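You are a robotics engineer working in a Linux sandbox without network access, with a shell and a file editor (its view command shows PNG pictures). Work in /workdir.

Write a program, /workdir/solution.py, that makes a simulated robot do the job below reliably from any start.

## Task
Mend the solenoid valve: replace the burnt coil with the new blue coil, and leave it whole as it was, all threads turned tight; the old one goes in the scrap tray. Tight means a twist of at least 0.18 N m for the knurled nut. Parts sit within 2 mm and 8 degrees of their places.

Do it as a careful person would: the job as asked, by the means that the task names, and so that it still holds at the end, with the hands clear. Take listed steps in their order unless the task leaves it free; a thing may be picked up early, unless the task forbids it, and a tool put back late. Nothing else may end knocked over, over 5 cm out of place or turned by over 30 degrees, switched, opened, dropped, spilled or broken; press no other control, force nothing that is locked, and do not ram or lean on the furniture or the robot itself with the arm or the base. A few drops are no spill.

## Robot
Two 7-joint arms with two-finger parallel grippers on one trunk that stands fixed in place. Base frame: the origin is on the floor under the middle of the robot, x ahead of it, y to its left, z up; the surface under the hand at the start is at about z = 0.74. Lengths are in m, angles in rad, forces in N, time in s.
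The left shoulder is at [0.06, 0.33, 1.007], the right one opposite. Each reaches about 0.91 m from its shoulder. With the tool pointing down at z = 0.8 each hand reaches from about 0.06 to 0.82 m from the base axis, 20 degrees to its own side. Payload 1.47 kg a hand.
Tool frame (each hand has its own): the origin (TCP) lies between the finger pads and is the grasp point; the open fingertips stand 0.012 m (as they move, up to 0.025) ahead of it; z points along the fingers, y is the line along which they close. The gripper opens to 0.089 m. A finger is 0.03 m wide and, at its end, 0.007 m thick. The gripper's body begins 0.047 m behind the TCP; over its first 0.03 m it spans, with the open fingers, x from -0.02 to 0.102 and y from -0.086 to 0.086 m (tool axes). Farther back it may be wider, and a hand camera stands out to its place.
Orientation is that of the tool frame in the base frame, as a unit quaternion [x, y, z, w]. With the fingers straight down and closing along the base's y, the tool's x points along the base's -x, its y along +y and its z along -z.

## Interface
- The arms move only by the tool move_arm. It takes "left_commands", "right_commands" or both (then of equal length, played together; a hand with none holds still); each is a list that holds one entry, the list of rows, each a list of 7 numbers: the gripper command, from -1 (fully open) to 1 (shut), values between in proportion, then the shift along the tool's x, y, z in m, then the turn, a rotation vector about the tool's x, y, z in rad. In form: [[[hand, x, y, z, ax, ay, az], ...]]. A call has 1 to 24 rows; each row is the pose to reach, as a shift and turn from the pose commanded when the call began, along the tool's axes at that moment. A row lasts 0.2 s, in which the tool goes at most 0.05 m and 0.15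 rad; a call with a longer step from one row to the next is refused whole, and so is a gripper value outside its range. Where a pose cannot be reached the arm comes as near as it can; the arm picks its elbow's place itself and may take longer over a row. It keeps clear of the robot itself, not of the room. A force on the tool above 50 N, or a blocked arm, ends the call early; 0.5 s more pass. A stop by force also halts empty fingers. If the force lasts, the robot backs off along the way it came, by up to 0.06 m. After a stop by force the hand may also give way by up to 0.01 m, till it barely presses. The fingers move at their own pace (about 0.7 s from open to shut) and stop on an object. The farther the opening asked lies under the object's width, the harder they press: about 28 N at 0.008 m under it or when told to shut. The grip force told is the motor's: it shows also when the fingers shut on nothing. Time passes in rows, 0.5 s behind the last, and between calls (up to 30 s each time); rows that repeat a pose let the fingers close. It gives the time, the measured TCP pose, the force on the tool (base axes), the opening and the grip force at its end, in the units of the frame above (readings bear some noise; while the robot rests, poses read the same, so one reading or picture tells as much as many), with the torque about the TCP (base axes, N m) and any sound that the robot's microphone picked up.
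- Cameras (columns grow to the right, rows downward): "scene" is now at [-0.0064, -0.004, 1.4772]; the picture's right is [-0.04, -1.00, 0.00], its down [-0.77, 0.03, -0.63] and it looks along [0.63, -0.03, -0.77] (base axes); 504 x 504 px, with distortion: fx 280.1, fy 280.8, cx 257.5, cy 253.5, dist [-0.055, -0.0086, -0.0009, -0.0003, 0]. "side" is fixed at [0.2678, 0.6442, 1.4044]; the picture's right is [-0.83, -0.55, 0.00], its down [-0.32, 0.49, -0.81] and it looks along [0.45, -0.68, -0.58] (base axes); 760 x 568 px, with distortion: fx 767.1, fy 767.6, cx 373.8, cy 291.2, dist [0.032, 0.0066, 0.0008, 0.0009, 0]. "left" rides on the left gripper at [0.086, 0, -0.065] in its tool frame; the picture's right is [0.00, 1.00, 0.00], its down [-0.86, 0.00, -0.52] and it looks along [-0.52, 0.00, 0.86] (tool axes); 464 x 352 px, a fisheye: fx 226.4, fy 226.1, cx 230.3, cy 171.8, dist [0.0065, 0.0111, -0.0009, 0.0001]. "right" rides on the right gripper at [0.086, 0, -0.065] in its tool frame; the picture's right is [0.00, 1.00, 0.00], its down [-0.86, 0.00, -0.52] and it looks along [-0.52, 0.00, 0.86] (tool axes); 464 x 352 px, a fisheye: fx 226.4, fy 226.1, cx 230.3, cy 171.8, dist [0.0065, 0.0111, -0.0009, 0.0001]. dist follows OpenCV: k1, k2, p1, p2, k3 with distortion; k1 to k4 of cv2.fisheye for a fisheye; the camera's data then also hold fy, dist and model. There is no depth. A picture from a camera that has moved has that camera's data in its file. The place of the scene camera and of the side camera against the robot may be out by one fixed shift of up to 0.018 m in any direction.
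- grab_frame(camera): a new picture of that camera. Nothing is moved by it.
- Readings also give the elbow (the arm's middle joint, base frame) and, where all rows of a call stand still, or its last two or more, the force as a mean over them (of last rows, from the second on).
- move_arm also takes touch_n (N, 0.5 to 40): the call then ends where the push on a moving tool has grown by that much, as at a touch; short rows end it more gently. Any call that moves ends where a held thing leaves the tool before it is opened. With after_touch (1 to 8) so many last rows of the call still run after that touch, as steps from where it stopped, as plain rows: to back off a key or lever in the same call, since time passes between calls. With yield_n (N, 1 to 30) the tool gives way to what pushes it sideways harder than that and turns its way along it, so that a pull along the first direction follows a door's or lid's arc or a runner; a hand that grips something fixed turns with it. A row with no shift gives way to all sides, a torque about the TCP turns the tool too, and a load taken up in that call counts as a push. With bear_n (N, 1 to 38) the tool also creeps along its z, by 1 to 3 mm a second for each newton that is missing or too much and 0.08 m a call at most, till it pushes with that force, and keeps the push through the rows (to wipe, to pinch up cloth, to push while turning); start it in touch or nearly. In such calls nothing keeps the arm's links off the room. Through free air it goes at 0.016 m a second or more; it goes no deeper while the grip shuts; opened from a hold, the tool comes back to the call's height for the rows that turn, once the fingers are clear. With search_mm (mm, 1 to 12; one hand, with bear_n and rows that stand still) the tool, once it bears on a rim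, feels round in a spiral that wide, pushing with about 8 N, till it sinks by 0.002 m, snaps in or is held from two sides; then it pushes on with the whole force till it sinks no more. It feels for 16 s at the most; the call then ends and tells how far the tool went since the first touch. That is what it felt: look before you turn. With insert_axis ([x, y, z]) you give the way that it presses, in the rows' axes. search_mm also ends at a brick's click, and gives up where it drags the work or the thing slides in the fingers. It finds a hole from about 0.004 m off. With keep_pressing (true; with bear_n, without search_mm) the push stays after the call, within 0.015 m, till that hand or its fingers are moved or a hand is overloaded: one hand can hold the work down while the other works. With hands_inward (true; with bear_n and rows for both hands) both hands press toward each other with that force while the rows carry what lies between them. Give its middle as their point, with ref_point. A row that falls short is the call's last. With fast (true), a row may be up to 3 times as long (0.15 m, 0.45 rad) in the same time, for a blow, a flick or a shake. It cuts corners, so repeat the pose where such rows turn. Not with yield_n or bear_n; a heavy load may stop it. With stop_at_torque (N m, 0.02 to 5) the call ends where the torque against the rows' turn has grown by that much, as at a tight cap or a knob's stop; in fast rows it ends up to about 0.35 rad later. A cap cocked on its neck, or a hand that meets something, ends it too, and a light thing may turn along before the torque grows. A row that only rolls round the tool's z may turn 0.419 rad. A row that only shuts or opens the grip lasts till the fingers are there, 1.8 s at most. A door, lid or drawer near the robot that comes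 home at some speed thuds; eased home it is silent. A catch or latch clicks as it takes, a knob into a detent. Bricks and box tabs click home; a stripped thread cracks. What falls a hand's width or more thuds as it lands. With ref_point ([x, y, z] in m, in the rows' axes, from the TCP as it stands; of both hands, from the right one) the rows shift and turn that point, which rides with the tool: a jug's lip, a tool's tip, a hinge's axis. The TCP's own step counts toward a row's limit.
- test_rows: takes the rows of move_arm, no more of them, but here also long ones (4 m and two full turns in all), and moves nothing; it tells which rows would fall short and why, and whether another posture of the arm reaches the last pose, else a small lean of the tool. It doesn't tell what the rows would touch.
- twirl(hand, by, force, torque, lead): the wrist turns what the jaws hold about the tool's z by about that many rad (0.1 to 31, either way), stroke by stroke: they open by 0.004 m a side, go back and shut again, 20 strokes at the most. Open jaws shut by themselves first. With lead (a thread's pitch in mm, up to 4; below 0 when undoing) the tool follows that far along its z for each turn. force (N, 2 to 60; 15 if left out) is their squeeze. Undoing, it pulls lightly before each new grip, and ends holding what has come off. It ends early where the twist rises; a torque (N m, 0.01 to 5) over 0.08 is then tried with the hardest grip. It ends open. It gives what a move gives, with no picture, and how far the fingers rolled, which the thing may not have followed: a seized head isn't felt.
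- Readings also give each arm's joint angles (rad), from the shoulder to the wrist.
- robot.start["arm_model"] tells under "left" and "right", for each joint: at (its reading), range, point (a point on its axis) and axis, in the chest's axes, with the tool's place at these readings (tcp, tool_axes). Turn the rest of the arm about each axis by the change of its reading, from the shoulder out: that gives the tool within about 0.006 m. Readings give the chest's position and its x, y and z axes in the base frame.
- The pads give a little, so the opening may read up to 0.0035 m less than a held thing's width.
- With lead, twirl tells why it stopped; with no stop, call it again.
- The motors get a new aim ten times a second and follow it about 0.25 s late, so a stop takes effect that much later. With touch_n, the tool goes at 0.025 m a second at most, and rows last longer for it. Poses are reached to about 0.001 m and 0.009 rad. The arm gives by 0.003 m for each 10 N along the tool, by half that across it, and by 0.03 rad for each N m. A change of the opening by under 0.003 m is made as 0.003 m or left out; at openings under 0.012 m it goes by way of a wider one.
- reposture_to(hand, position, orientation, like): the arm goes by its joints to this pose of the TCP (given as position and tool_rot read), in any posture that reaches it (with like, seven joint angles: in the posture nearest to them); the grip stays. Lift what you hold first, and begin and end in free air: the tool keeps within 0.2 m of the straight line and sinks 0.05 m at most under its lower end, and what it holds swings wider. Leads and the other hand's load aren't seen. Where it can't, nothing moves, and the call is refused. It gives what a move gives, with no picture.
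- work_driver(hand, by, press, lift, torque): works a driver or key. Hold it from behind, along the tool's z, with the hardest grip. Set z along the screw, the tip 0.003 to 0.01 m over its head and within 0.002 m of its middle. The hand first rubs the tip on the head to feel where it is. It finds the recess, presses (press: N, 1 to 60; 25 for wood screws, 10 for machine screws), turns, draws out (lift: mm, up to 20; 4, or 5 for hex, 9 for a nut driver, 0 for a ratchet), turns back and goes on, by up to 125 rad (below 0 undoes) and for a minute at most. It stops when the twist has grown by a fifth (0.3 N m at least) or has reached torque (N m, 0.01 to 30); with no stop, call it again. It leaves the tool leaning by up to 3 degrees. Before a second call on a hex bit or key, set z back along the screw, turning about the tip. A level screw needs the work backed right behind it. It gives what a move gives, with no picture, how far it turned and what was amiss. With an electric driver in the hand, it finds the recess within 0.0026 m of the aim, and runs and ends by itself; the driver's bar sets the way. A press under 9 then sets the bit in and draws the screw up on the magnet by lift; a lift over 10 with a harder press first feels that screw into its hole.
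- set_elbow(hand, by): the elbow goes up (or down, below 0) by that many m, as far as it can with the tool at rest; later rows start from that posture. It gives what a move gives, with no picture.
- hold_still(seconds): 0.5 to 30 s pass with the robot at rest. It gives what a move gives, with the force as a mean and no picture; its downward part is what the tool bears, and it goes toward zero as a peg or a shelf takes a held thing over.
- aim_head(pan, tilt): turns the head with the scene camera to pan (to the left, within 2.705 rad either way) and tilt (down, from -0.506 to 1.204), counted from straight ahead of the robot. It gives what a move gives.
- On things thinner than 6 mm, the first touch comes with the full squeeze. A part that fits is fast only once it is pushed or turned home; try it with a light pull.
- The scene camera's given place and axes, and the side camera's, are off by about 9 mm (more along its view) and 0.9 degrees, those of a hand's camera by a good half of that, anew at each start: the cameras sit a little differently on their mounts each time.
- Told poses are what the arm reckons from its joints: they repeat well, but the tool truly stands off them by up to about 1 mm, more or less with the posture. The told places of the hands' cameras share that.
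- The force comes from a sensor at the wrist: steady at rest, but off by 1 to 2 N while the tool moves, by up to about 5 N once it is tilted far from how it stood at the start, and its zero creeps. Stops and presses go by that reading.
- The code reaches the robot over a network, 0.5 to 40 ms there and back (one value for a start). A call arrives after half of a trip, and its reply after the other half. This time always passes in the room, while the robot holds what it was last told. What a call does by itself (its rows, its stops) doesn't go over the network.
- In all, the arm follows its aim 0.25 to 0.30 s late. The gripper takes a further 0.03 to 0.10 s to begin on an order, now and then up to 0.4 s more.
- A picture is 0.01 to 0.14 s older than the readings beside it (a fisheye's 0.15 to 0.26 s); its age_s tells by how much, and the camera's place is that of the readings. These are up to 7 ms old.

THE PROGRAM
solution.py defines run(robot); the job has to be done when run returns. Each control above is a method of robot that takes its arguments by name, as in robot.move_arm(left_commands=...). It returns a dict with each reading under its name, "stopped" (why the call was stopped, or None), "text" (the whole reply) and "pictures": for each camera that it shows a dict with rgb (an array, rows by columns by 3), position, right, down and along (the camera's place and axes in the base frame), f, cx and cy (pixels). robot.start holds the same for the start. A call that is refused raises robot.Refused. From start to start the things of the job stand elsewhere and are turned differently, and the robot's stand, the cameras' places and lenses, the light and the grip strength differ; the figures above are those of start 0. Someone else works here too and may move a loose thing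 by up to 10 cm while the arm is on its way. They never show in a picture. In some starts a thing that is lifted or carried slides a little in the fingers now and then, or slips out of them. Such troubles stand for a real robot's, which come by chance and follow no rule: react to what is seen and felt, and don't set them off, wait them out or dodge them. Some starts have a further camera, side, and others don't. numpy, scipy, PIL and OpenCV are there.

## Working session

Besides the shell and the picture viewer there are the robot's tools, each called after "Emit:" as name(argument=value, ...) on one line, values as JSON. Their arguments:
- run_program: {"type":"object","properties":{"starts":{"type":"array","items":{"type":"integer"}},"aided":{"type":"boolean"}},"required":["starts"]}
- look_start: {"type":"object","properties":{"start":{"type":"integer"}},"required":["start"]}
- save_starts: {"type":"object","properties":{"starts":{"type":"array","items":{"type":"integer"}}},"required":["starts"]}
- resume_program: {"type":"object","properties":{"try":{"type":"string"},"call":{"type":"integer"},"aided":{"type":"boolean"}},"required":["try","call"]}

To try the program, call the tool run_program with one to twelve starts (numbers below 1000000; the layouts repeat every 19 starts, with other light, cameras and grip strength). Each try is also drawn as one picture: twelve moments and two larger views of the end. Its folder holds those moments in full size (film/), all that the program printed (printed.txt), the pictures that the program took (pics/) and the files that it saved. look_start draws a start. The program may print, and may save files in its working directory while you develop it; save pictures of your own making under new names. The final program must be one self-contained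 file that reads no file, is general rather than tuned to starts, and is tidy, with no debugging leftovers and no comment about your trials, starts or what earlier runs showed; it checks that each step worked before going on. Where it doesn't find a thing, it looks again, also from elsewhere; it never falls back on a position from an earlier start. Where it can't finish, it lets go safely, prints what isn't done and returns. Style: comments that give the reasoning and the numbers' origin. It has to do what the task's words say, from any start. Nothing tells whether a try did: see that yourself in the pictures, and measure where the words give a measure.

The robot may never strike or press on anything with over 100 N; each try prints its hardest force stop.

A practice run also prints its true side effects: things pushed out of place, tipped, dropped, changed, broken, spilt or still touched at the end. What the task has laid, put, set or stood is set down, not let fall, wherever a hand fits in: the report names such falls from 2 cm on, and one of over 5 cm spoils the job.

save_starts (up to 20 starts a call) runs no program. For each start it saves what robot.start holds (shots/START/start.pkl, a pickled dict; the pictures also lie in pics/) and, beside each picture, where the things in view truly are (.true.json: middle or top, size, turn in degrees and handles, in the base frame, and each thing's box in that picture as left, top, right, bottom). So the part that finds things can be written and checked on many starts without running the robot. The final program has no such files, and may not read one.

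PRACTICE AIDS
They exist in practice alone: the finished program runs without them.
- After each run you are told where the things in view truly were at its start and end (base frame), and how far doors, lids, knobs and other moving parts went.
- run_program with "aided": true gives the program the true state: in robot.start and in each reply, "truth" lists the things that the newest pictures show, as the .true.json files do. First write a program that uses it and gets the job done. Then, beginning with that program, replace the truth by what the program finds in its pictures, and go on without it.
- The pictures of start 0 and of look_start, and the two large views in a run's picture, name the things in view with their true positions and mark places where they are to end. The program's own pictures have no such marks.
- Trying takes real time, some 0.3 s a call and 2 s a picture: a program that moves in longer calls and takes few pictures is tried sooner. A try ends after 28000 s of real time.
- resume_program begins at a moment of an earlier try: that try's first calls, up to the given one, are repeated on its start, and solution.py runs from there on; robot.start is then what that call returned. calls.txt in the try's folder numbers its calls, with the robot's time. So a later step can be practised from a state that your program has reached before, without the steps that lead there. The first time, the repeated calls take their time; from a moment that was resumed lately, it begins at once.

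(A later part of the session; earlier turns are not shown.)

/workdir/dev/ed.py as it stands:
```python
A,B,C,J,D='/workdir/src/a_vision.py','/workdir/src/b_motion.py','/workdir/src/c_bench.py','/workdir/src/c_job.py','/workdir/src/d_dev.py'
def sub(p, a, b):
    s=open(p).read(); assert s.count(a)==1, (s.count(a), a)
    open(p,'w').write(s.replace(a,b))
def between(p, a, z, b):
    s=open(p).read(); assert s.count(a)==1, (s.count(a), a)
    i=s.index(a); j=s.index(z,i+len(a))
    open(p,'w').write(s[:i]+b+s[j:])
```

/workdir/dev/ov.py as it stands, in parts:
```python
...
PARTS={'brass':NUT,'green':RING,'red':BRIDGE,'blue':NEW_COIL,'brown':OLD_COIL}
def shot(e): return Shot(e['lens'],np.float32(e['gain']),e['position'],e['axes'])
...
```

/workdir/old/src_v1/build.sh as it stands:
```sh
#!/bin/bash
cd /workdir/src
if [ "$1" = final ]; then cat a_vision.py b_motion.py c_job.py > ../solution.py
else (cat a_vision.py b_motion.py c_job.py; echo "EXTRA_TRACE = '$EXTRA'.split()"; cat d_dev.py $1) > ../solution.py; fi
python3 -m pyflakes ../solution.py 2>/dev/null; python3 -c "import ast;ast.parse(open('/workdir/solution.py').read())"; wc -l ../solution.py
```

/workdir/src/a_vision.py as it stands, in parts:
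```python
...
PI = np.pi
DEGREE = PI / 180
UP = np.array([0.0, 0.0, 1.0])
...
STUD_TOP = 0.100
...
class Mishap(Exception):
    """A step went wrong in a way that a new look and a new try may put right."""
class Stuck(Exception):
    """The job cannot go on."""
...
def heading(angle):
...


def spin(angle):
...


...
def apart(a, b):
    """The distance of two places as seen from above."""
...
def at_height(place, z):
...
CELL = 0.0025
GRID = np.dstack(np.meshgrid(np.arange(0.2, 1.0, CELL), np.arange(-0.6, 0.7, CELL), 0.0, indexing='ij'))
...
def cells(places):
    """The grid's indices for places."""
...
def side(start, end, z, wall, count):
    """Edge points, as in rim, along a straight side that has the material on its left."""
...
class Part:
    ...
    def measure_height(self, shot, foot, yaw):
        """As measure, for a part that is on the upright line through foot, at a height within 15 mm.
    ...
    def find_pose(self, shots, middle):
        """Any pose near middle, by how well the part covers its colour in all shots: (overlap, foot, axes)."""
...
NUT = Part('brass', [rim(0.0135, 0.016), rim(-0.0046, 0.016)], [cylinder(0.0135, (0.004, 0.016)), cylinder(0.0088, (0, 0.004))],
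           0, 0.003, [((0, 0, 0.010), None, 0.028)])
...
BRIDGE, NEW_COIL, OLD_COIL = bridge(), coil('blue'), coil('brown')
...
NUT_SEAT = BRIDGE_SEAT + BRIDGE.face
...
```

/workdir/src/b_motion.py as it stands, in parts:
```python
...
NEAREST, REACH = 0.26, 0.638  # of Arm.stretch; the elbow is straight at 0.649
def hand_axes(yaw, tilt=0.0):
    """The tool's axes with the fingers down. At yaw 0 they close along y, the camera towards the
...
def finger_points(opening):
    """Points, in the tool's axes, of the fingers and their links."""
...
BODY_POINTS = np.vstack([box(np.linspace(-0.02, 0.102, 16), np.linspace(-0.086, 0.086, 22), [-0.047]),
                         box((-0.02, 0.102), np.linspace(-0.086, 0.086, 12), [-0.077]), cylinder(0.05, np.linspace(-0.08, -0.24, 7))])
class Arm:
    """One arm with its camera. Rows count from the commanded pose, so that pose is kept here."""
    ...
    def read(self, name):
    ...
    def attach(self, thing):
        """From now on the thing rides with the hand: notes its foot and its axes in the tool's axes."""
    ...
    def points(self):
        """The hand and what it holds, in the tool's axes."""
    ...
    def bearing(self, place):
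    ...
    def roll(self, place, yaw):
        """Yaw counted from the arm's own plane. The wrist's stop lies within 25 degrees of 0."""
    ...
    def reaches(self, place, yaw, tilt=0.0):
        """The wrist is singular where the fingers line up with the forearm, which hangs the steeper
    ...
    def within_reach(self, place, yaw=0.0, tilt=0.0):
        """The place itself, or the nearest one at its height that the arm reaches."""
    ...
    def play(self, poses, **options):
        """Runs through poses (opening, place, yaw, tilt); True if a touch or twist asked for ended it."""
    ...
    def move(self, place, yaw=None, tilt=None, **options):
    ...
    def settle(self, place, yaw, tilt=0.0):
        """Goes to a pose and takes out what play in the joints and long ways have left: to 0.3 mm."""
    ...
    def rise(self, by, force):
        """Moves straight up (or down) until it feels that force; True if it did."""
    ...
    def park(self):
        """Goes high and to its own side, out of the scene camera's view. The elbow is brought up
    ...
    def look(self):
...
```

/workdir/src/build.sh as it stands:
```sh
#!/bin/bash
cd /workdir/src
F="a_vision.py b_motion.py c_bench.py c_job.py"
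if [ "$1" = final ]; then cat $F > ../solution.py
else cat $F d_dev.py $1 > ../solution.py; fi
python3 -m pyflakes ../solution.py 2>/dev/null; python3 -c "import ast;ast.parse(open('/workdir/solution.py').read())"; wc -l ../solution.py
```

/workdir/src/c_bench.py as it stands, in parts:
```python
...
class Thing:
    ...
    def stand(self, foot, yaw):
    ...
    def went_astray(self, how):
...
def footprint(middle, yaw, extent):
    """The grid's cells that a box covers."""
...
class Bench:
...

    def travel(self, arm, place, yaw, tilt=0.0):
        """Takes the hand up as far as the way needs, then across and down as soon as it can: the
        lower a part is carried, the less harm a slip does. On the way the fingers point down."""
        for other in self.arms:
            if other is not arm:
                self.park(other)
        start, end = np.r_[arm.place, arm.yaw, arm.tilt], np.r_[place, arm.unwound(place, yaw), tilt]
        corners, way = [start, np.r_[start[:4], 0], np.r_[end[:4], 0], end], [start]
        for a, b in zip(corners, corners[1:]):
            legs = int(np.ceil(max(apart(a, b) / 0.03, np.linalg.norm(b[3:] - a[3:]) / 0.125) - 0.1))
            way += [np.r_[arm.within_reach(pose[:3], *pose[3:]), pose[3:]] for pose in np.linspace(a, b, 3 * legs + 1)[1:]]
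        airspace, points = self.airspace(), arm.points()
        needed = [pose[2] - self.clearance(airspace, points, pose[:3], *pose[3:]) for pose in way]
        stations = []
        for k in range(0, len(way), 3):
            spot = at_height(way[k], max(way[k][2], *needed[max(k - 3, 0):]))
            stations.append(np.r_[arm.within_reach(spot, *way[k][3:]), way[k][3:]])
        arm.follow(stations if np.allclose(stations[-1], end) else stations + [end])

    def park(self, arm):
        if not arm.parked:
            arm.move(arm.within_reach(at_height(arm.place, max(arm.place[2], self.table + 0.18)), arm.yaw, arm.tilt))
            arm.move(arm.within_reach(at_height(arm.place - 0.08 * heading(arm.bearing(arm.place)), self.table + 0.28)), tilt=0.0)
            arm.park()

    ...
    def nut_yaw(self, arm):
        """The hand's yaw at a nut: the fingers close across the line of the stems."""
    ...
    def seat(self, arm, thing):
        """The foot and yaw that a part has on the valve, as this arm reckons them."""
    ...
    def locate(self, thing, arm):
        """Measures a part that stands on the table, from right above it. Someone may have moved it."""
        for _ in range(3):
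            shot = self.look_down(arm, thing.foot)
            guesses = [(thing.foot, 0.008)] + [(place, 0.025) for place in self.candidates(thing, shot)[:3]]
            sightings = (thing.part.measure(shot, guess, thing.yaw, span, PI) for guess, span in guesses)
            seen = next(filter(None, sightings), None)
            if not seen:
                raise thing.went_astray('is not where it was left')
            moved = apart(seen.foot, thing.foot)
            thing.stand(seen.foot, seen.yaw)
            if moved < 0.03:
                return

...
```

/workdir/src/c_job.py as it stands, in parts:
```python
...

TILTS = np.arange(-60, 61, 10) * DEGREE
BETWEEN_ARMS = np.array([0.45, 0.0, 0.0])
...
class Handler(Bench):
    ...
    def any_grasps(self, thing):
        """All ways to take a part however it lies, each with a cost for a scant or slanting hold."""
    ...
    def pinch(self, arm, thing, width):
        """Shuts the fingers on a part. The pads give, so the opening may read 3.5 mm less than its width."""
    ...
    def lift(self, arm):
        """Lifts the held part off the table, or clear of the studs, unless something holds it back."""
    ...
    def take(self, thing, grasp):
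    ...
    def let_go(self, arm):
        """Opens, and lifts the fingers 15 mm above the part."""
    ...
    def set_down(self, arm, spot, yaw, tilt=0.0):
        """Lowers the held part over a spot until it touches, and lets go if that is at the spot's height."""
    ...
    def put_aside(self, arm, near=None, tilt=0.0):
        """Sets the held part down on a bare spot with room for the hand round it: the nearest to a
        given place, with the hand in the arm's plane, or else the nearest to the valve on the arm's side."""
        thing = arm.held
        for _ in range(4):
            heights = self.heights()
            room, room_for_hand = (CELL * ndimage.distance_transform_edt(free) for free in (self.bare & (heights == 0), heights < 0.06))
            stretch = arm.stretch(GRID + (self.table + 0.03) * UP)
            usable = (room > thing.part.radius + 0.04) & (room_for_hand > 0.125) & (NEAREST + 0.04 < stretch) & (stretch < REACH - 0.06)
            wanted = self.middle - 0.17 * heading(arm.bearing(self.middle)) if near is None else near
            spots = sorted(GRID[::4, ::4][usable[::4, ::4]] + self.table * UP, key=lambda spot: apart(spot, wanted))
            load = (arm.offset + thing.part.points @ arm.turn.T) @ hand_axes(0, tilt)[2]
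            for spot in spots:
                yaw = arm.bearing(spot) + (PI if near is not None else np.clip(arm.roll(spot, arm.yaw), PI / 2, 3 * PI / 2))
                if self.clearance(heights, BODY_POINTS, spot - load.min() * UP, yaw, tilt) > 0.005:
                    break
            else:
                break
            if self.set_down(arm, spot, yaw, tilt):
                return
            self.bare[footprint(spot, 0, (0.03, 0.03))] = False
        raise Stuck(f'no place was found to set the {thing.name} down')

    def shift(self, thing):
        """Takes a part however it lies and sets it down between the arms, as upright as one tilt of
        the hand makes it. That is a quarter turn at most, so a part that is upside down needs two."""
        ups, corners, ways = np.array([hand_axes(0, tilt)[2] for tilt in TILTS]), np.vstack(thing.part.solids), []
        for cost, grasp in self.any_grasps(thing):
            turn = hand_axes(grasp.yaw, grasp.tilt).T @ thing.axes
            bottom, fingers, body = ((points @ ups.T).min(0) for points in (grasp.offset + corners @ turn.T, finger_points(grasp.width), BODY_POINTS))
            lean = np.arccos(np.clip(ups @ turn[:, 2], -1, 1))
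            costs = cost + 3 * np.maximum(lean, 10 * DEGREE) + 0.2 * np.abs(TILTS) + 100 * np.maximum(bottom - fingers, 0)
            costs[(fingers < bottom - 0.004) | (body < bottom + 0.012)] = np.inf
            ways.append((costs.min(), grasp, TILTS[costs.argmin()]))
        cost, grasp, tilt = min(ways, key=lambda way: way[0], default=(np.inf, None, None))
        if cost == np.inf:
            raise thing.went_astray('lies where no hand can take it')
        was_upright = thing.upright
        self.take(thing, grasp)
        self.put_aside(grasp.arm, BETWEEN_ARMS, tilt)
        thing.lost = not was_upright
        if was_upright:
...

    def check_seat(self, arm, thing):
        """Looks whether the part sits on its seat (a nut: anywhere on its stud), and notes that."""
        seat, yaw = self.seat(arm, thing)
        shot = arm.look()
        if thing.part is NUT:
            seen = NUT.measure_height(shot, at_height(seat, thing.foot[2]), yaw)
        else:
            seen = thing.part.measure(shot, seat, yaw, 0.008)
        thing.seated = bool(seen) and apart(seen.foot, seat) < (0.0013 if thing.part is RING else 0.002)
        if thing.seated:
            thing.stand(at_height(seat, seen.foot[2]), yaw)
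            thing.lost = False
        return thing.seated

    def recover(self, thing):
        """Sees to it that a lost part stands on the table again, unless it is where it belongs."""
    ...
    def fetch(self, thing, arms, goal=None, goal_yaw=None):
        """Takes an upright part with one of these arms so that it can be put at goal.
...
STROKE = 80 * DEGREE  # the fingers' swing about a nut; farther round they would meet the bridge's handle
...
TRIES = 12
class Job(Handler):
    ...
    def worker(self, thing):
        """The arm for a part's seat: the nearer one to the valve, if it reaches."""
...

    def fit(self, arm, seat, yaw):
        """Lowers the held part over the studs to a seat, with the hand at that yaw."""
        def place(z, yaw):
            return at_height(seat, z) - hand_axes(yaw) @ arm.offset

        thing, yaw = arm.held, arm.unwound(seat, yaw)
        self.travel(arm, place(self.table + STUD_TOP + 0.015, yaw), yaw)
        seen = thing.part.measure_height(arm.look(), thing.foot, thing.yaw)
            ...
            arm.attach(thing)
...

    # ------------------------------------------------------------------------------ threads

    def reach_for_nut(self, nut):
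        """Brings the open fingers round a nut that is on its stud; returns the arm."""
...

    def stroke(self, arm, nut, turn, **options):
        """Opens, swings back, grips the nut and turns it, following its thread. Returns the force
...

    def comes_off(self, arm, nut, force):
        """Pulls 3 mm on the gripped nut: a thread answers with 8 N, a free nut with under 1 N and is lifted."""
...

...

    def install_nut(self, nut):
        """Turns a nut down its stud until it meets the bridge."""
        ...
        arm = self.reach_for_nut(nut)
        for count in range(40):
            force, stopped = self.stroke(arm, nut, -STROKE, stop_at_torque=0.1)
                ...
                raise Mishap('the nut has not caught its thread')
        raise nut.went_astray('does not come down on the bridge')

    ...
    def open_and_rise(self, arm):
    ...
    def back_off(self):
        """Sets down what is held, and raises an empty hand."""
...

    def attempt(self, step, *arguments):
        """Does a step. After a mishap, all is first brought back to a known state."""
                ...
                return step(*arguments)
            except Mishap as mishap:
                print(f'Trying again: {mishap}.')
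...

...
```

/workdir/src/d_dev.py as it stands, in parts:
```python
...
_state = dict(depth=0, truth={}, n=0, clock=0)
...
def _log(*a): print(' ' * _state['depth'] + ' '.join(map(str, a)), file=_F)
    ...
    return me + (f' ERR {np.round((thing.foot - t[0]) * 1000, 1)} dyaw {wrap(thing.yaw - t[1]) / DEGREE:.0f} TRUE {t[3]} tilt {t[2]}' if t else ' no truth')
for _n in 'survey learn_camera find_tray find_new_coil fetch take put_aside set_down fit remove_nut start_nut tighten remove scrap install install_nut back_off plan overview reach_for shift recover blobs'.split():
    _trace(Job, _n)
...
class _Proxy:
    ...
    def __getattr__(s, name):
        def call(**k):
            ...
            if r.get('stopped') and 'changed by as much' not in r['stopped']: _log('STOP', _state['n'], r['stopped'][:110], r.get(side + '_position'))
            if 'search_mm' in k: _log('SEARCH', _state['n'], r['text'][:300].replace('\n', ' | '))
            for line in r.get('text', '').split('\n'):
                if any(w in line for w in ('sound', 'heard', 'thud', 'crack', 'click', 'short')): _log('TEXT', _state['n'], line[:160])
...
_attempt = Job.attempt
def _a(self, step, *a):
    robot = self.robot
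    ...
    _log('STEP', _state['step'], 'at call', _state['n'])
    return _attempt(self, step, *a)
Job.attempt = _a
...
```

```bash
cd /workdir && PYTHONPATH=dev python3 - <<'E'
from ed import *
sub(C,'''            seen = next(filter(None, sightings), None)
''','''            seen = max(filter(None, sightings), key=lambda seen: seen.quality, default=None)
''')
between(C,"            arm.move(arm.within_reach(at_height(arm.place, max(","            arm.park()",'''            self.travel(arm, arm.within_reach(at_height(arm.place - 0.05 * heading(arm.bearing(arm.place)), self.table + 0.28)), arm.yaw)
''')
sub(C,'''        for other in self.arms:
            if other is not arm:
                self.park(other)
        start, end =''','''        start, end =''')
sub(C,'''    def travel(self, arm, place, yaw, tilt=0.0):
        """Takes the hand up''','''    def travel(self, arm, place, yaw, tilt=0.0):
        """Only one arm is over the bench at a time."""
        for other in self.arms:
            if other is not arm:
                self.park(other)
        self.cross(arm, place, yaw, tilt)

    def cross(self, arm, place, yaw, tilt=0.0):
        """Takes the hand up''')
sub(C,"            self.travel(arm, arm.within_reach(at_height(arm.place - 0.05","            self.cross(arm, arm.within_reach(at_height(arm.place - 0.05")
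sub(J,"TILTS = np.arange(-60, 61, 10) * DEGREE","TILTS = np.arange(-40, 91, 10) * DEGREE")
between(J,'''        """Sets the held part down on a bare spot''',"    def check_seat(",'''        """Sets the held part down on a bare spot with room for the hand round it: the nearest to a
        given place, or else the nearest to the valve on the arm's side."""
        thing = arm.held
        wanted = self.middle - 0.17 * heading(arm.bearing(self.middle)) if near is None else near
        load = (arm.offset + thing.part.points @ arm.turn.T) @ hand_axes(0, tilt).T
        hand = BODY_POINTS @ hand_axes(0, tilt).T - at_height(load.mean(0), load[:, 2].min())  # from the spot, at yaw 0
        for _ in range(4):
            heights = self.heights()
            room, room_for_hand = (CELL * ndimage.distance_transform_edt(free) for free in (self.bare & (heights == 0), heights < 0.06))
            stretch = arm.stretch(GRID + (self.table + 0.03) * UP)
            usable = (room > thing.part.radius + 0.04) & (room_for_hand > 0.125) & (NEAREST + 0.04 < stretch) & (stretch < REACH - 0.06)
            spots = sorted(GRID[::4, ::4][usable[::4, ::4]] + self.table * UP, key=lambda spot: apart(spot, wanted))
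            rolls = (PI / 2, 3 * PI / 2) if tilt else (np.clip(arm.roll(wanted, arm.yaw), PI / 2, 3 * PI / 2),)
            ways = ((spot, arm.bearing(spot) + roll) for spot in spots for roll in sorted(rolls, key=lambda roll: abs(roll - arm.roll(spot, arm.yaw))))
            way = next(((spot, yaw) for spot, yaw in ways if arm.reaches(spot + 0.05 * UP, yaw, tilt)
                        and np.all(hand[:, 2] > heights[cells(spot + hand @ spin(yaw).T)] + 0.005)), None)
            if not way:
                break
            if self.set_down(arm, *way, tilt):
                return
            self.bare[footprint(way[0], 0, (0.03, 0.03))] = False
        raise Stuck(f'no place was found to set the {thing.name} down')

    def shift(self, thing):
        """Takes a part however it lies and sets it down between the arms, as upright as one tilt of
        the hand makes it. Near the table that is a quarter turn, so an upturned nut or coil needs two."""
        ups, corners, ways = np.array([hand_axes(0, tilt)[2] for tilt in TILTS]), np.vstack(thing.part.solids), []
        for cost, grasp in self.any_grasps(thing):
            turn = hand_axes(grasp.yaw, grasp.tilt).T @ thing.axes
            bottom, fingers, body = ((points @ ups.T).min(0) for points in (grasp.offset + corners @ turn.T, finger_points(grasp.width), BODY_POINTS))
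            lean = np.arccos(np.clip(ups @ turn[:, 2], -1, 1))
            costs = cost + 3 * np.maximum(lean, 5 * DEGREE) + 0.2 * np.abs(TILTS) + 100 * np.maximum(bottom - fingers, 0)
            costs[(fingers < bottom - 0.004) | (body < bottom + 0.012)] = np.inf
            ways.append((costs.min(), grasp, TILTS[costs.argmin()]))
        cost, grasp, tilt = min(ways, key=lambda way: way[0], default=(np.inf, None, None))
        if cost == np.inf:
            raise thing.went_astray('lies where no hand can take it')
        was_upright = thing.upright
        self.take(thing, grasp)
        self.put_aside(grasp.arm, BETWEEN_ARMS, tilt)
        self.park(grasp.arm)  # tilting has moved its elbow
        thing.lost = not was_upright
        if was_upright:
            thing.stand(at_height(thing.foot, self.table), thing.yaw)

''')
between(J,"    def fit(self, arm, seat, yaw):","    # ------------------------------------------------------------------------------ threads",'''    def bring(self, arm, foot, yaw):
        """Brings the held part's foot to a place just over the studs, with the hand at that yaw."""
        thing = arm.held
        self.travel(arm, foot + 0.01 * UP - hand_axes(yaw) @ arm.offset, yaw)
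        seen = thing.part.measure_height(arm.look(), thing.foot, thing.yaw)
        if seen and abs(seen.foot[2] - thing.foot[2]) > 0.0015:  # it has slid down in the fingers
            thing.foot = at_height(thing.foot, seen.foot[2])
            arm.attach(thing)
        arm.settle(foot - hand_axes(yaw) @ arm.offset, arm.yaw)

    def turn_held(self, arm, by, rows, **options):
        """Turns the held part about its own axis, wherever that is in the fingers."""
        foot = arm.held.foot
        return arm.play([(arm.opening, foot - hand_axes(yaw) @ arm.offset, yaw, 0.0) for yaw in np.linspace(arm.yaw, arm.yaw + by, rows + 1)[1:]],
                        **options)

    def find_slot(self, arm, seat):
        """The coil's connector has to go between two lugs, 8 mm high, with 1.5 degrees of play each way.
        It is swung to and fro on them, bearing lightly, until it sinks."""
        for way in np.repeat([1, -1, 1], [5, 15, 20]):
            if arm.held.foot[2] < seat[2] + 0.005:
                return
            self.turn_held(arm, way * 1.25 * DEGREE, 3, bear_n=4)

    def fit(self, arm, seat, yaw):
        """Lowers the held part over the studs to its seat. Where it sticks, the hand presses and gives way."""
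        thing = arm.held
        self.bring(arm, at_height(seat, self.table + STUD_TOP + 0.005), yaw)
        for _ in range(4):
            arm.rise(seat[2] - 0.005 - thing.foot[2], 5)
            if thing.foot[2] > seat[2] + 0.001:
                arm.move(arm.place, rest=7, bear_n=8, yield_n=1)
            if thing.foot[2] < seat[2] + 0.0025:
                return
            if thing.part is NEW_COIL and thing.foot[2] < seat[2] + 0.012:
                self.find_slot(arm, seat)
            else:
                arm.move(arm.place, rest=1, bear_n=8, search_mm=4)
        self.lift(arm)
        raise Mishap(f'the {thing.name} does not go onto the stem')

''')
between(J,"    def comes_off(","    def install_nut(",'''    def comes_off(self, arm, force):
        """Pulls 3 mm on a gripped nut: a thread answers with 5 to 8 N, a free nut with under 1 N."""
        arm.move(arm.place + 0.003 * UP, rest=2)
        return np.linalg.norm(arm.read('ft_force') - force) < 2.5

    def remove_nut(self, nut):
        if nut.seated:
            arm = self.reach_for_nut(nut)
            # Its six turns take 27 strokes.
            if not any(self.comes_off(arm, self.stroke(arm, nut, STROKE)[0]) for _ in range(45)):
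                raise Stuck('a nut does not come off')
            nut.foot = nut.foot + 0.003 * UP
            self.pinch(arm, nut, NUT.width)
            arm.attach(nut)
            self.lift(arm)
            self.put_aside(arm)

    def start_nut(self, nut):
        """Presses a nut on its stud, turns it, and lets go only once a pull shows that the thread has caught.

        It catches from about 2 mm off, so further tries are made that far to each side.
        """
        arm = self.worker(nut)
        top, yaw = at_height(self.seat(arm, nut)[0], self.table + STUD_TOP), self.nut_yaw(arm) + STROKE / 2
        self.fetch(nut, [arm], top + 0.01 * UP)
        for aside in 0.0015 * np.array([(0, 0, 0), (0, 0, 0), (1, 0, 0), (-1, 0, 0), (0, 1, 0), (0, -1, 0)]):
            self.bring(arm, top + aside + 0.004 * UP, yaw)
            force = arm.read('ft_force')
            arm.rise(-0.012, 5)
            arm.move(arm.place - 0.001 * UP)
            self.turn_held(arm, -STROKE, 12, stop_at_torque=0.2)
            if not self.comes_off(arm, force):
                arm.move(arm.place - 0.002 * UP)
                self.let_go(arm)
                nut.foot, nut.seated = top - 0.001 * UP, True
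                return
        raise Mishap('the nut does not catch its thread')

''')
between(J,"        for count in range(40):","        raise nut.went_astray('does not come down",'''        for _ in range(40):
            if self.stroke(arm, nut, -STROKE, stop_at_torque=0.1)[1] and nut.foot[2] < self.table + NUT_SEAT + 0.0025:
                nut.foot[2] = self.table + NUT_SEAT
                return self.open_and_rise(arm)
''')
between(J,"    def attempt(","            except Mishap as mishap:",'''    def attempt(self, step):
        """Does a step. After a mishap, all is first brought back to a known state."""
        for tries in range(TRIES):
            try:
                if tries:
                    self.back_off()
                for arm in self.arms:
                    if abs(arm.read('joint angles')[2]) > 0.45 and self.things:  # the elbow drifts out of the arm's plane
                        self.park(arm)
                for thing in self.things:
                    if thing.lost:
                        self.recover(thing)
                return step()
''')
sub(D,"def _a(self, step, *a):","def _a(self, step):")
sub(D,"return _attempt(self, step, *a)","return _attempt(self, step)")
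sub(D,"shift recover blobs'","shift recover blobs find_slot'")
sub(D,"            if 'search_mm' in k: _log('SEARCH', _state['n'], r['text'][:300].replace('\\n', ' | '))","            if 'yield_n' in k or 'search_mm' in k: _log('SEARCH' if 'search_mm' in k else 'PRESS', _state['n'], r[side + '_position'], r[side + '_ft_force'])")
E
src/build.sh
cat > dev/ptest.py <<'E'
import sys,pickle,glob,time; sys.path.insert(0,'/workdir/src'); sys.path.insert(0,'/workdir/dev')
from a_vision import *
from ov import shot, PARTS
KEY={'brass':'knurled nut','green':'ring','red':'clamp bridge','blue':'blue coil','brown':'burnt coil'}
for d in sys.argv[1:]:
    for e in pickle.load(open(d+'/poses.pkl','rb')):
        part=PARTS[e['colour']]; t0=time.time()
        o,foot,axes=part.find_pose([shot(s) for s in e['shots']],e['middle'])
        c=foot+axes@(np.ptp(part.points,axis=0)/2+part.points.min(0))
        T=[x for x in e['truth'] if KEY[e['colour']] in x['name']]
        t=T and min(T,key=lambda x:np.linalg.norm(x['centre']-c))
        print(d[5:],e['n'],e['colour'],'%.2f'%o,'lean %.0f'%np.degrees(np.arccos(np.clip(axes[2,2],-1,1))),'low %.1f'%(1000*((foot+part.points@axes.T)[:,2].min()-.74)),t and ('err',np.round((c-t['centre'])*1000,1).tolist(),'tilt',t['tilt']),'%.1fs'%(time.time()-t0))
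E
python3 dev/ptest.py runs/027_start10 runs/027_start2 runs/028_start1 | head -40
```

```text
1601 ../solution.py
027_start10 682 brass 0.93 lean 180 low 4.4 ('err', [-0.5, 0.0, 4.4], 'tilt', 0) 1.1s
027_start10 726 brass 0.93 lean 0 low 0.2 ('err', [-0.3, 0.3, 0.2], 'tilt', 0) 1.1s
027_start10 767 brass 0.93 lean 180 low 0.1 ('err', [0.0, -0.3, 0.1], 'tilt', 180) 1.0s
027_start10 806 brass 0.93 lean 180 low -0.6 ('err', [0.2, -0.0, -0.6], 'tilt', 180) 1.0s
027_start10 848 brass 0.86 lean 90 low 0.6 ('err', [0.5, 0.4, 0.1], 'tilt', 90) 1.1s
027_start10 880 brass 0.86 lean 90 low 0.4 ('err', [0.4, 0.4, -0.1], 'tilt', 90) 1.1s
027_start10 912 brass 0.86 lean 90 low 0.6 ('err', [0.7, 0.3, 0.1], 'tilt', 90) 1.2s
027_start10 944 brass 0.90 lean 101 low -0.3 ('err', [0.1, 0.1, 0.4], 'tilt', 90) 1.1s
027_start10 976 brass 0.90 lean 100 low -0.6 ('err', [0.2, -0.0, 0.1], 'tilt', 90) 1.1s
027_start10 1008 brass 0.86 lean 90 low 0.5 ('err', [0.5, 0.4, 0.0], 'tilt', 90) 1.0s
027_start10 1040 brass 0.89 lean 99 low -0.5 ('err', [-0.1, -0.1, 0.1], 'tilt', 90) 1.1s
027_start10 1072 brass 0.86 lean 90 low 0.7 ('err', [0.4, 0.5, 0.2], 'tilt', 90) 1.1s
027_start10 1104 brass 0.85 lean 90 low 0.6 ('err', [0.4, 0.3, 0.1], 'tilt', 90) 1.0s
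027_start2 372 red 0.85 lean 180 low -1.6 ('err', [0.4, 0.7, -1.1], 'tilt', 180) 1.1s
027_start2 419 red 0.87 lean 180 low -1.1 ('err', [-0.6, -1.2, -0.6], 'tilt', 180) 1.0s
028_start1 202 brass 0.80 lean 0 low -0.1 ('err', [0.6, -0.5, -0.1], 'tilt', 0) 1.1s
028_start1 247 brass 0.93 lean 180 low 5.8 ('err', [0.3, 0.6, 5.8], 'tilt', 0) 1.1s
028_start1 289 brass 0.94 lean 0 low 1.3 ('err', [0.1, 0.4, 1.3], 'tilt', 0) 1.1s
028_start1 329 brass 0.93 lean 180 low 5.2 ('err', [0.1, 0.7, 5.2], 'tilt', 0) 1.1s
028_start1 375 brass 0.93 lean 180 low 4.9 ('err', [0.7, 0.9, 4.9], 'tilt', 0) 1.1s
028_start1 423 brass 0.94 lean 180 low 5.2 ('err', [0.1, 0.0, 5.2], 'tilt', 0) 1.1s
```

```bash
cd /workdir && cat > dev/drops.py <<'E'

# dev only: lets the carried part fall now and then, to practise the recovery
_P = 0.3
_rng = np.random.default_rng()
_play = Arm.play
def _dplay(self, poses, **options):
    names = [f.name for f in traceback.extract_stack()]
    if self.held and 'cross' in names and len(poses) > 2 and _rng.random() < (_P / 2 if 'recover' in names else _P):
        k = int(_rng.integers(0, len(poses) - 1))
        thing, self.held = self.held, None
        _log('DROP', thing.name, 'row', k, 'of', len(poses), poses[k][1])
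        _play(self, poses[:k] + [(self.held_width + 0.02, *p[1:]) for p in poses[k:k + 3]])
        thing.foot, thing.axes = self.place + self.axes @ self.offset, self.axes @ self.turn
        raise thing.went_astray('was dropped for practice')
    return _play(self, poses, **options)
Arm.play = _dplay
E
src/build.sh /workdir/dev/drops.py
```

```text
1617 ../solution.py
```

Emit:
run_program(starts=[0,1,3,4,5,6], aided=true)

```text
start 0: the program ran to its end; ended at 2338 s after 1624 calls; force stops 0; side effects: none; picture: runs/032_start0/film.png
truly, at the start (base frame, m): grey coil middle [0.62, 0.151, 0.801], turned -90.0 degrees; blue coil middle [0.716, 0.081, 0.761], turned 28.0 degrees; clamp bridge middle [0.627, 0.115, 0.838], turned -90.0 degrees; knurled nut middle [0.627, 0.151, 0.84], turned -90.0 degrees; knurled nut middle [0.627, 0.079, 0.84], turned -90.0 degrees; burnt coil middle [0.62, 0.079, 0.801], turned -90.0 degrees; scrap tray inside top [0.61, -0.075, 0.744], turned -111.0 degrees; scrap tray middle [0.61, -0.075, 0.755], turned -111.0 degrees; ribbed parts board middle [0.627, 0.345, 0.75], turned -90.0 degrees
truly, at the end (base frame, m): grey coil middle [0.62, 0.151, 0.801], turned -90.0 degrees; blue coil middle [0.62, 0.079, 0.801], turned -90.0 degrees; clamp bridge middle [0.627, 0.116, 0.838], turned -90.0 degrees; knurled nut middle [0.627, 0.151, 0.84], turned 8.0 degrees; knurled nut middle [0.627, 0.079, 0.84], turned -4.0 degrees; burnt coil middle [0.61, -0.076, 0.765], turned -90.0 degrees; scrap tray inside top [0.611, -0.074, 0.744], turned -111.0 degrees; ribbed parts board middle [0.627, 0.345, 0.75], turned -90.0 degrees; scrap tray middle [0.611, -0.074, 0.755], turned -111.0 degrees
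Trying again: the nut was dropped for practice.
Trying again: the new coil was dropped for practice.
Trying again: the new coil could not be reached by the fingers.
Trying again: the new coil could not be reached by the fingers.
Trying again: the new coil could not be reached by the fingers.
Trying again: the new coil could not be reached by the fingers.
Trying again: the new coil could not be reached by the fingers.
Trying again: the new coil could not be reached by the fingers.
Trying again: the new coil could not be reached by the fingers.
Trying again: the new coil could not be reached by the fingers.
Trying again: the new coil could not be reached by the fingers.
Trying again: the new coil could not be reached by the fingers.
Trying again: the nut was dropped for practice.
Trying again: the nut could not be reached by the fingers.
Trying again: the nut could not be reached by the fingers.
Trying again: the nut could not be reached by the fingers.
Trying again: the nut could not be reached by the fingers.
Trying again: the nut could not be reached by the fingers.
Trying again: the nut could not be reached by the fingers.
The valve is mended.

start 1: the program ran to its end; ended at 1559 s after 1089 calls; force stops 0; side effects: none; picture: runs/032_start1/film.png
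truly, at the start (base frame, m): grey coil middle [0.62, 0.201, 0.801], turned -90.0 degrees; blue coil middle [0.687, 0.003, 0.761], turned -109.0 degrees; clamp bridge middle [0.627, 0.165, 0.838], turned -90.0 degrees; knurled nut middle [0.627, 0.201, 0.84], turned -90.0 degrees; knurled nut middle [0.627, 0.129, 0.84], turned -90.0 degrees; burnt coil middle [0.62, 0.129, 0.801], turned -90.0 degrees; scrap tray inside top [0.561, -0.16, 0.744], turned -83.0 degrees; scrap tray middle [0.561, -0.16, 0.755], turned -83.0 degrees
truly, at the end (base frame, m): grey coil middle [0.62, 0.201, 0.801], turned -90.0 degrees; blue coil middle [0.621, 0.129, 0.801], turned -88.0 degrees; clamp bridge middle [0.628, 0.165, 0.838], turned -90.0 degrees; knurled nut middle [0.627, 0.201, 0.84], turned 73.0 degrees; knurled nut middle [0.627, 0.129, 0.84], turned -31.0 degrees; burnt coil middle [0.552, -0.168, 0.765], turned -120.0 degrees; scrap tray inside top [0.561, -0.16, 0.744], turned -83.0 degrees; ribbed parts board middle [0.627, 0.395, 0.75], turned -90.0 degrees; scrap tray middle [0.561, -0.16, 0.755], turned -83.0 degrees
Trying again: the seal ring was dropped for practice.
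Trying again: the bridge was dropped for practice.
Trying again: the nut was dropped for practice.
Trying again: the nut slipped out of the fingers.
The valve is mended.

start 3: the program ran to its end; ended at 2005 s after 1393 calls; force stops 0; side effects: none; picture: runs/032_start3/film.png
truly, at the start (base frame, m): grey coil middle [0.57, 0.101, 0.801], turned -90.0 degrees; blue coil middle [0.447, 0.031, 0.761], turned 175.0 degrees; clamp bridge middle [0.577, 0.065, 0.838], turned -90.0 degrees; knurled nut middle [0.577, 0.101, 0.84], turned -90.0 degrees; knurled nut middle [0.577, 0.029, 0.84], turned -90.0 degrees; burnt coil middle [0.57, 0.029, 0.801], turned -90.0 degrees; scrap tray inside top [0.581, -0.215, 0.744], turned -97.0 degrees; ribbed parts board middle [0.577, 0.295, 0.75], turned -90.0 degrees; scrap tray middle [0.581, -0.215, 0.755], turned -97.0 degrees
truly, at the end (base frame, m): grey coil middle [0.57, 0.101, 0.801], turned -90.0 degrees; blue coil middle [0.571, 0.03, 0.801], turned -90.0 degrees; clamp bridge middle [0.577, 0.065, 0.838], turned -90.0 degrees; knurled nut middle [0.577, 0.101, 0.84], turned -27.0 degrees; knurled nut middle [0.577, 0.029, 0.84], turned -154.0 degrees; burnt coil middle [0.585, -0.226, 0.765], turned 47.0 degrees; scrap tray inside top [0.58, -0.219, 0.744], turned -96.0 degrees; ribbed parts board middle [0.577, 0.295, 0.75], turned -90.0 degrees; scrap tray middle [0.58, -0.219, 0.755], turned -96.0 degrees
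Trying again: the nut was dropped for practice.
Trying again: the nut could not be reached by the fingers.
Trying again: the nut could not be reached by the fingers.
Trying again: the nut could not be reached by the fingers.
Trying again: the nut could not be reached by the fingers.
Trying again: the nut could not be reached by the fingers.
Trying again: the nut could not be reached by the fingers.
Trying again: the bridge was dropped for practice.
Trying again: the burnt coil was dropped for practice.
Trying again: the burnt coil could not be reached by the fingers.
Trying again: the burnt coil was dropped for practice.
Trying again: the seal ring was dropped for practice.
The valve is mended.

start 4: the program ran to its end; ended at 1935 s after 1365 calls; force stops 0; side effects: none; picture: runs/032_start4/film.png
truly, at the start (base frame, m): grey coil middle [0.62, 0.201, 0.801], turned -90.0 degrees; blue coil middle [0.728, 0.176, 0.761], turned 154.0 degrees; clamp bridge middle [0.627, 0.165, 0.838], turned -90.0 degrees; knurled nut middle [0.627, 0.201, 0.84], turned -90.0 degrees; knurled nut middle [0.627, 0.129, 0.84], turned -90.0 degrees; burnt coil middle [0.62, 0.129, 0.801], turned -90.0 degrees; scrap tray inside top [0.547, -0.047, 0.744], turned -64.0 degrees; scrap tray middle [0.547, -0.047, 0.755], turned -64.0 degrees
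truly, at the end (base frame, m): grey coil middle [0.62, 0.201, 0.801], turned -90.0 degrees; blue coil middle [0.62, 0.129, 0.801], turned -92.0 degrees; seal ring middle [0.627, 0.201, 0.824], turned -90.0 degrees; seal ring middle [0.47, 0.1, 0.742], turned 7.0 degrees; clamp bridge middle [0.558, 0.24, 0.751], turned -89.0 degrees; knurled nut middle [0.46, 0.21, 0.748], turned -89.0 degrees; knurled nut middle [0.44, -0.018, 0.748], turned -113.0 degrees; burnt coil middle [0.549, -0.044, 0.765], turned 146.0 degrees; scrap tray inside top [0.547, -0.047, 0.744], turned -64.0 degrees; ribbed parts board middle [0.627, 0.395, 0.75], turned -90.0 degrees; scrap tray middle [0.547, -0.047, 0.755], turned -64.0 degrees
Trying again: the nut was dropped for practice.
Trying again: the left arm did not get where it was sent.
Trying again: the seal ring was dropped for practice.
Trying again: the burnt coil was dropped for practice.
Trying again: the burnt coil could not be reached by the fingers.
Trying again: the burnt coil could not be reached by the fingers.
Trying again: the burnt coil could not be reached by the fingers.
Trying again: the burnt coil could not be reached by the fingers.
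Trying again: the burnt coil could not be reached by the fingers.
Trying again: the seal ring was dropped for practice.
Trying again: the seal ring was dropped for practice.
Trying again: the seal ring was dropped for practice.
Trying again: the seal ring was dropped for practice.
Trying again: the seal ring was dropped for practice.
Trying again: the seal ring was dropped for practice.
Stopped, because the seal ring is out of reach. Not done: fit the seal ring; fit the bridge; screw on the first nut; screw on the second nut; tighten the first nut; tighten the second nut.

start 5: the program ran to its end; ended at 2407 s after 1624 calls; force stops 0; side effects: none; picture: runs/032_start5/film.png
truly, at the start (base frame, m): grey coil middle [0.62, 0.201, 0.801], turned -90.0 degrees; blue coil middle [0.595, -0.008, 0.761], turned -45.0 degrees; clamp bridge middle [0.627, 0.165, 0.838], turned -90.0 degrees; knurled nut middle [0.627, 0.201, 0.84], turned -90.0 degrees; knurled nut middle [0.627, 0.129, 0.84], turned -90.0 degrees; burnt coil middle [0.62, 0.129, 0.801], turned -90.0 degrees; scrap tray inside top [0.429, -0.004, 0.744], turned 30.0 degrees; scrap tray middle [0.429, -0.004, 0.755], turned 30.0 degrees; ribbed parts board middle [0.627, 0.395, 0.75], turned -90.0 degrees
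truly, at the end (base frame, m): grey coil middle [0.62, 0.201, 0.801], turned -90.0 degrees; blue coil middle [0.621, 0.129, 0.801], turned -91.0 degrees; clamp bridge middle [0.628, 0.165, 0.838], turned -90.0 degrees; knurled nut middle [0.627, 0.201, 0.84], turned 62.0 degrees; knurled nut middle [0.627, 0.129, 0.84], turned 97.0 degrees; burnt coil middle [0.436, 0.005, 0.765], turned -119.0 degrees; scrap tray inside top [0.428, -0.002, 0.744], turned 32.0 degrees; ribbed parts board middle [0.627, 0.395, 0.75], turned -90.0 degrees
Trying again: the nut was dropped for practice.
Trying again: the nut was dropped for practice.
Trying again: the seal ring was dropped for practice.
Trying again: the new coil was dropped for practice.
Trying again: the new coil was dropped for practice.
Trying again: the new coil could not be reached by the fingers.
Trying again: the new coil could not be reached by the fingers.
Trying again: the new coil was dropped for practice.
Trying again: the nut was dropped for practice.
Trying again: the nut was dropped for practice.
Trying again: the nut was dropped for practice.
Trying again: the nut was dropped for practice.
Trying again: the nut was dropped for practice.
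The valve is mended.

start 6: the program ran to its end; ended at 1175 s after 820 calls; force stops 0; side effects: none; picture: runs/032_start6/film.png
truly, at the start (base frame, m): grey coil middle [0.67, 0.251, 0.801], turned -90.0 degrees; blue coil middle [0.765, 0.158, 0.761], turned 64.0 degrees; clamp bridge middle [0.677, 0.215, 0.838], turned -90.0 degrees; knurled nut middle [0.677, 0.251, 0.84], turned -90.0 degrees; knurled nut middle [0.677, 0.179, 0.84], turned -90.0 degrees; burnt coil middle [0.67, 0.179, 0.801], turned -90.0 degrees; scrap tray inside top [0.619, -0.003, 0.744], turned -88.0 degrees; scrap tray middle [0.619, -0.003, 0.755], turned -88.0 degrees
truly, at the end (base frame, m): grey coil middle [0.67, 0.251, 0.801], turned -90.0 degrees; blue coil middle [0.542, -0.006, 0.757], turned 146.0 degrees; seal ring middle [0.677, 0.251, 0.824], turned -90.0 degrees; seal ring middle [0.542, 0.319, 0.742], turned -76.0 degrees; clamp bridge middle [0.45, 0.35, 0.751], turned -77.0 degrees; knurled nut middle [0.47, 0.189, 0.748], turned -22.0 degrees; knurled nut middle [0.51, 0.25, 0.748], turned -11.0 degrees; burnt coil middle [0.615, 0.003, 0.765], turned -106.0 degrees; scrap tray inside top [0.618, -0.007, 0.744], turned -88.0 degrees; ribbed parts board middle [0.677, 0.445, 0.75], turned -90.0 degrees
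Trying again: the nut does not come free.
Trying again: the new coil was dropped for practice.
Trying again: the new coil was dropped for practice.
Trying again: the new coil lies where no hand can take it.
Trying again: the new coil lies where no hand can take it.
Trying again: the new coil lies where no hand can take it.
Trying again: the new coil lies where no hand can take it.
Trying again: the new coil lies where no hand can take it.
Trying again: the new coil lies where no hand can take it.
Trying again: the new coil lies where no hand can take it.
Trying again: the new coil lies where no hand can take it.
Trying again: the new coil lies where no hand can take it.
Trying again: the new coil lies where no hand can take it.
Stopped, because the new coil lies where no hand can take it. Not done: fit the new coil; fit the seal ring; fit the bridge; screw on the first nut; screw on the second nut; tighten the first nut; tighten the second nut.
```

```bash
cd /workdir; ls; ls runs | tail -20; wc -l src/*.py; cat src/build.sh
```

```text
dev
old
pics
runs
shots
solution.py
src
start0
023_start1
023_start10
023_start3
024_start1
025_start1
026_start1
027_start10
027_start2
027_start3
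027_start9
028_start1
029_start1
030_start3
031_start3
032_start0
032_start1
032_start3
032_start4
032_start5
032_start6
  361 src/a_vision.py
  219 src/b_motion.py
  352 src/c_bench.py
  507 src/c_job.py
  162 src/d_dev.py
 1601 total
#!/bin/bash
cd /workdir/src
F="a_vision.py b_motion.py c_bench.py c_job.py"
if [ "$1" = final ]; then cat $F > ../solution.py
else cat $F d_dev.py $1 > ../solution.py; fi
python3 -m pyflakes ../solution.py 2>/dev/null; python3 -c "import ast;ast.parse(open('/workdir/solution.py').read())"; wc -l ../solution.py
```

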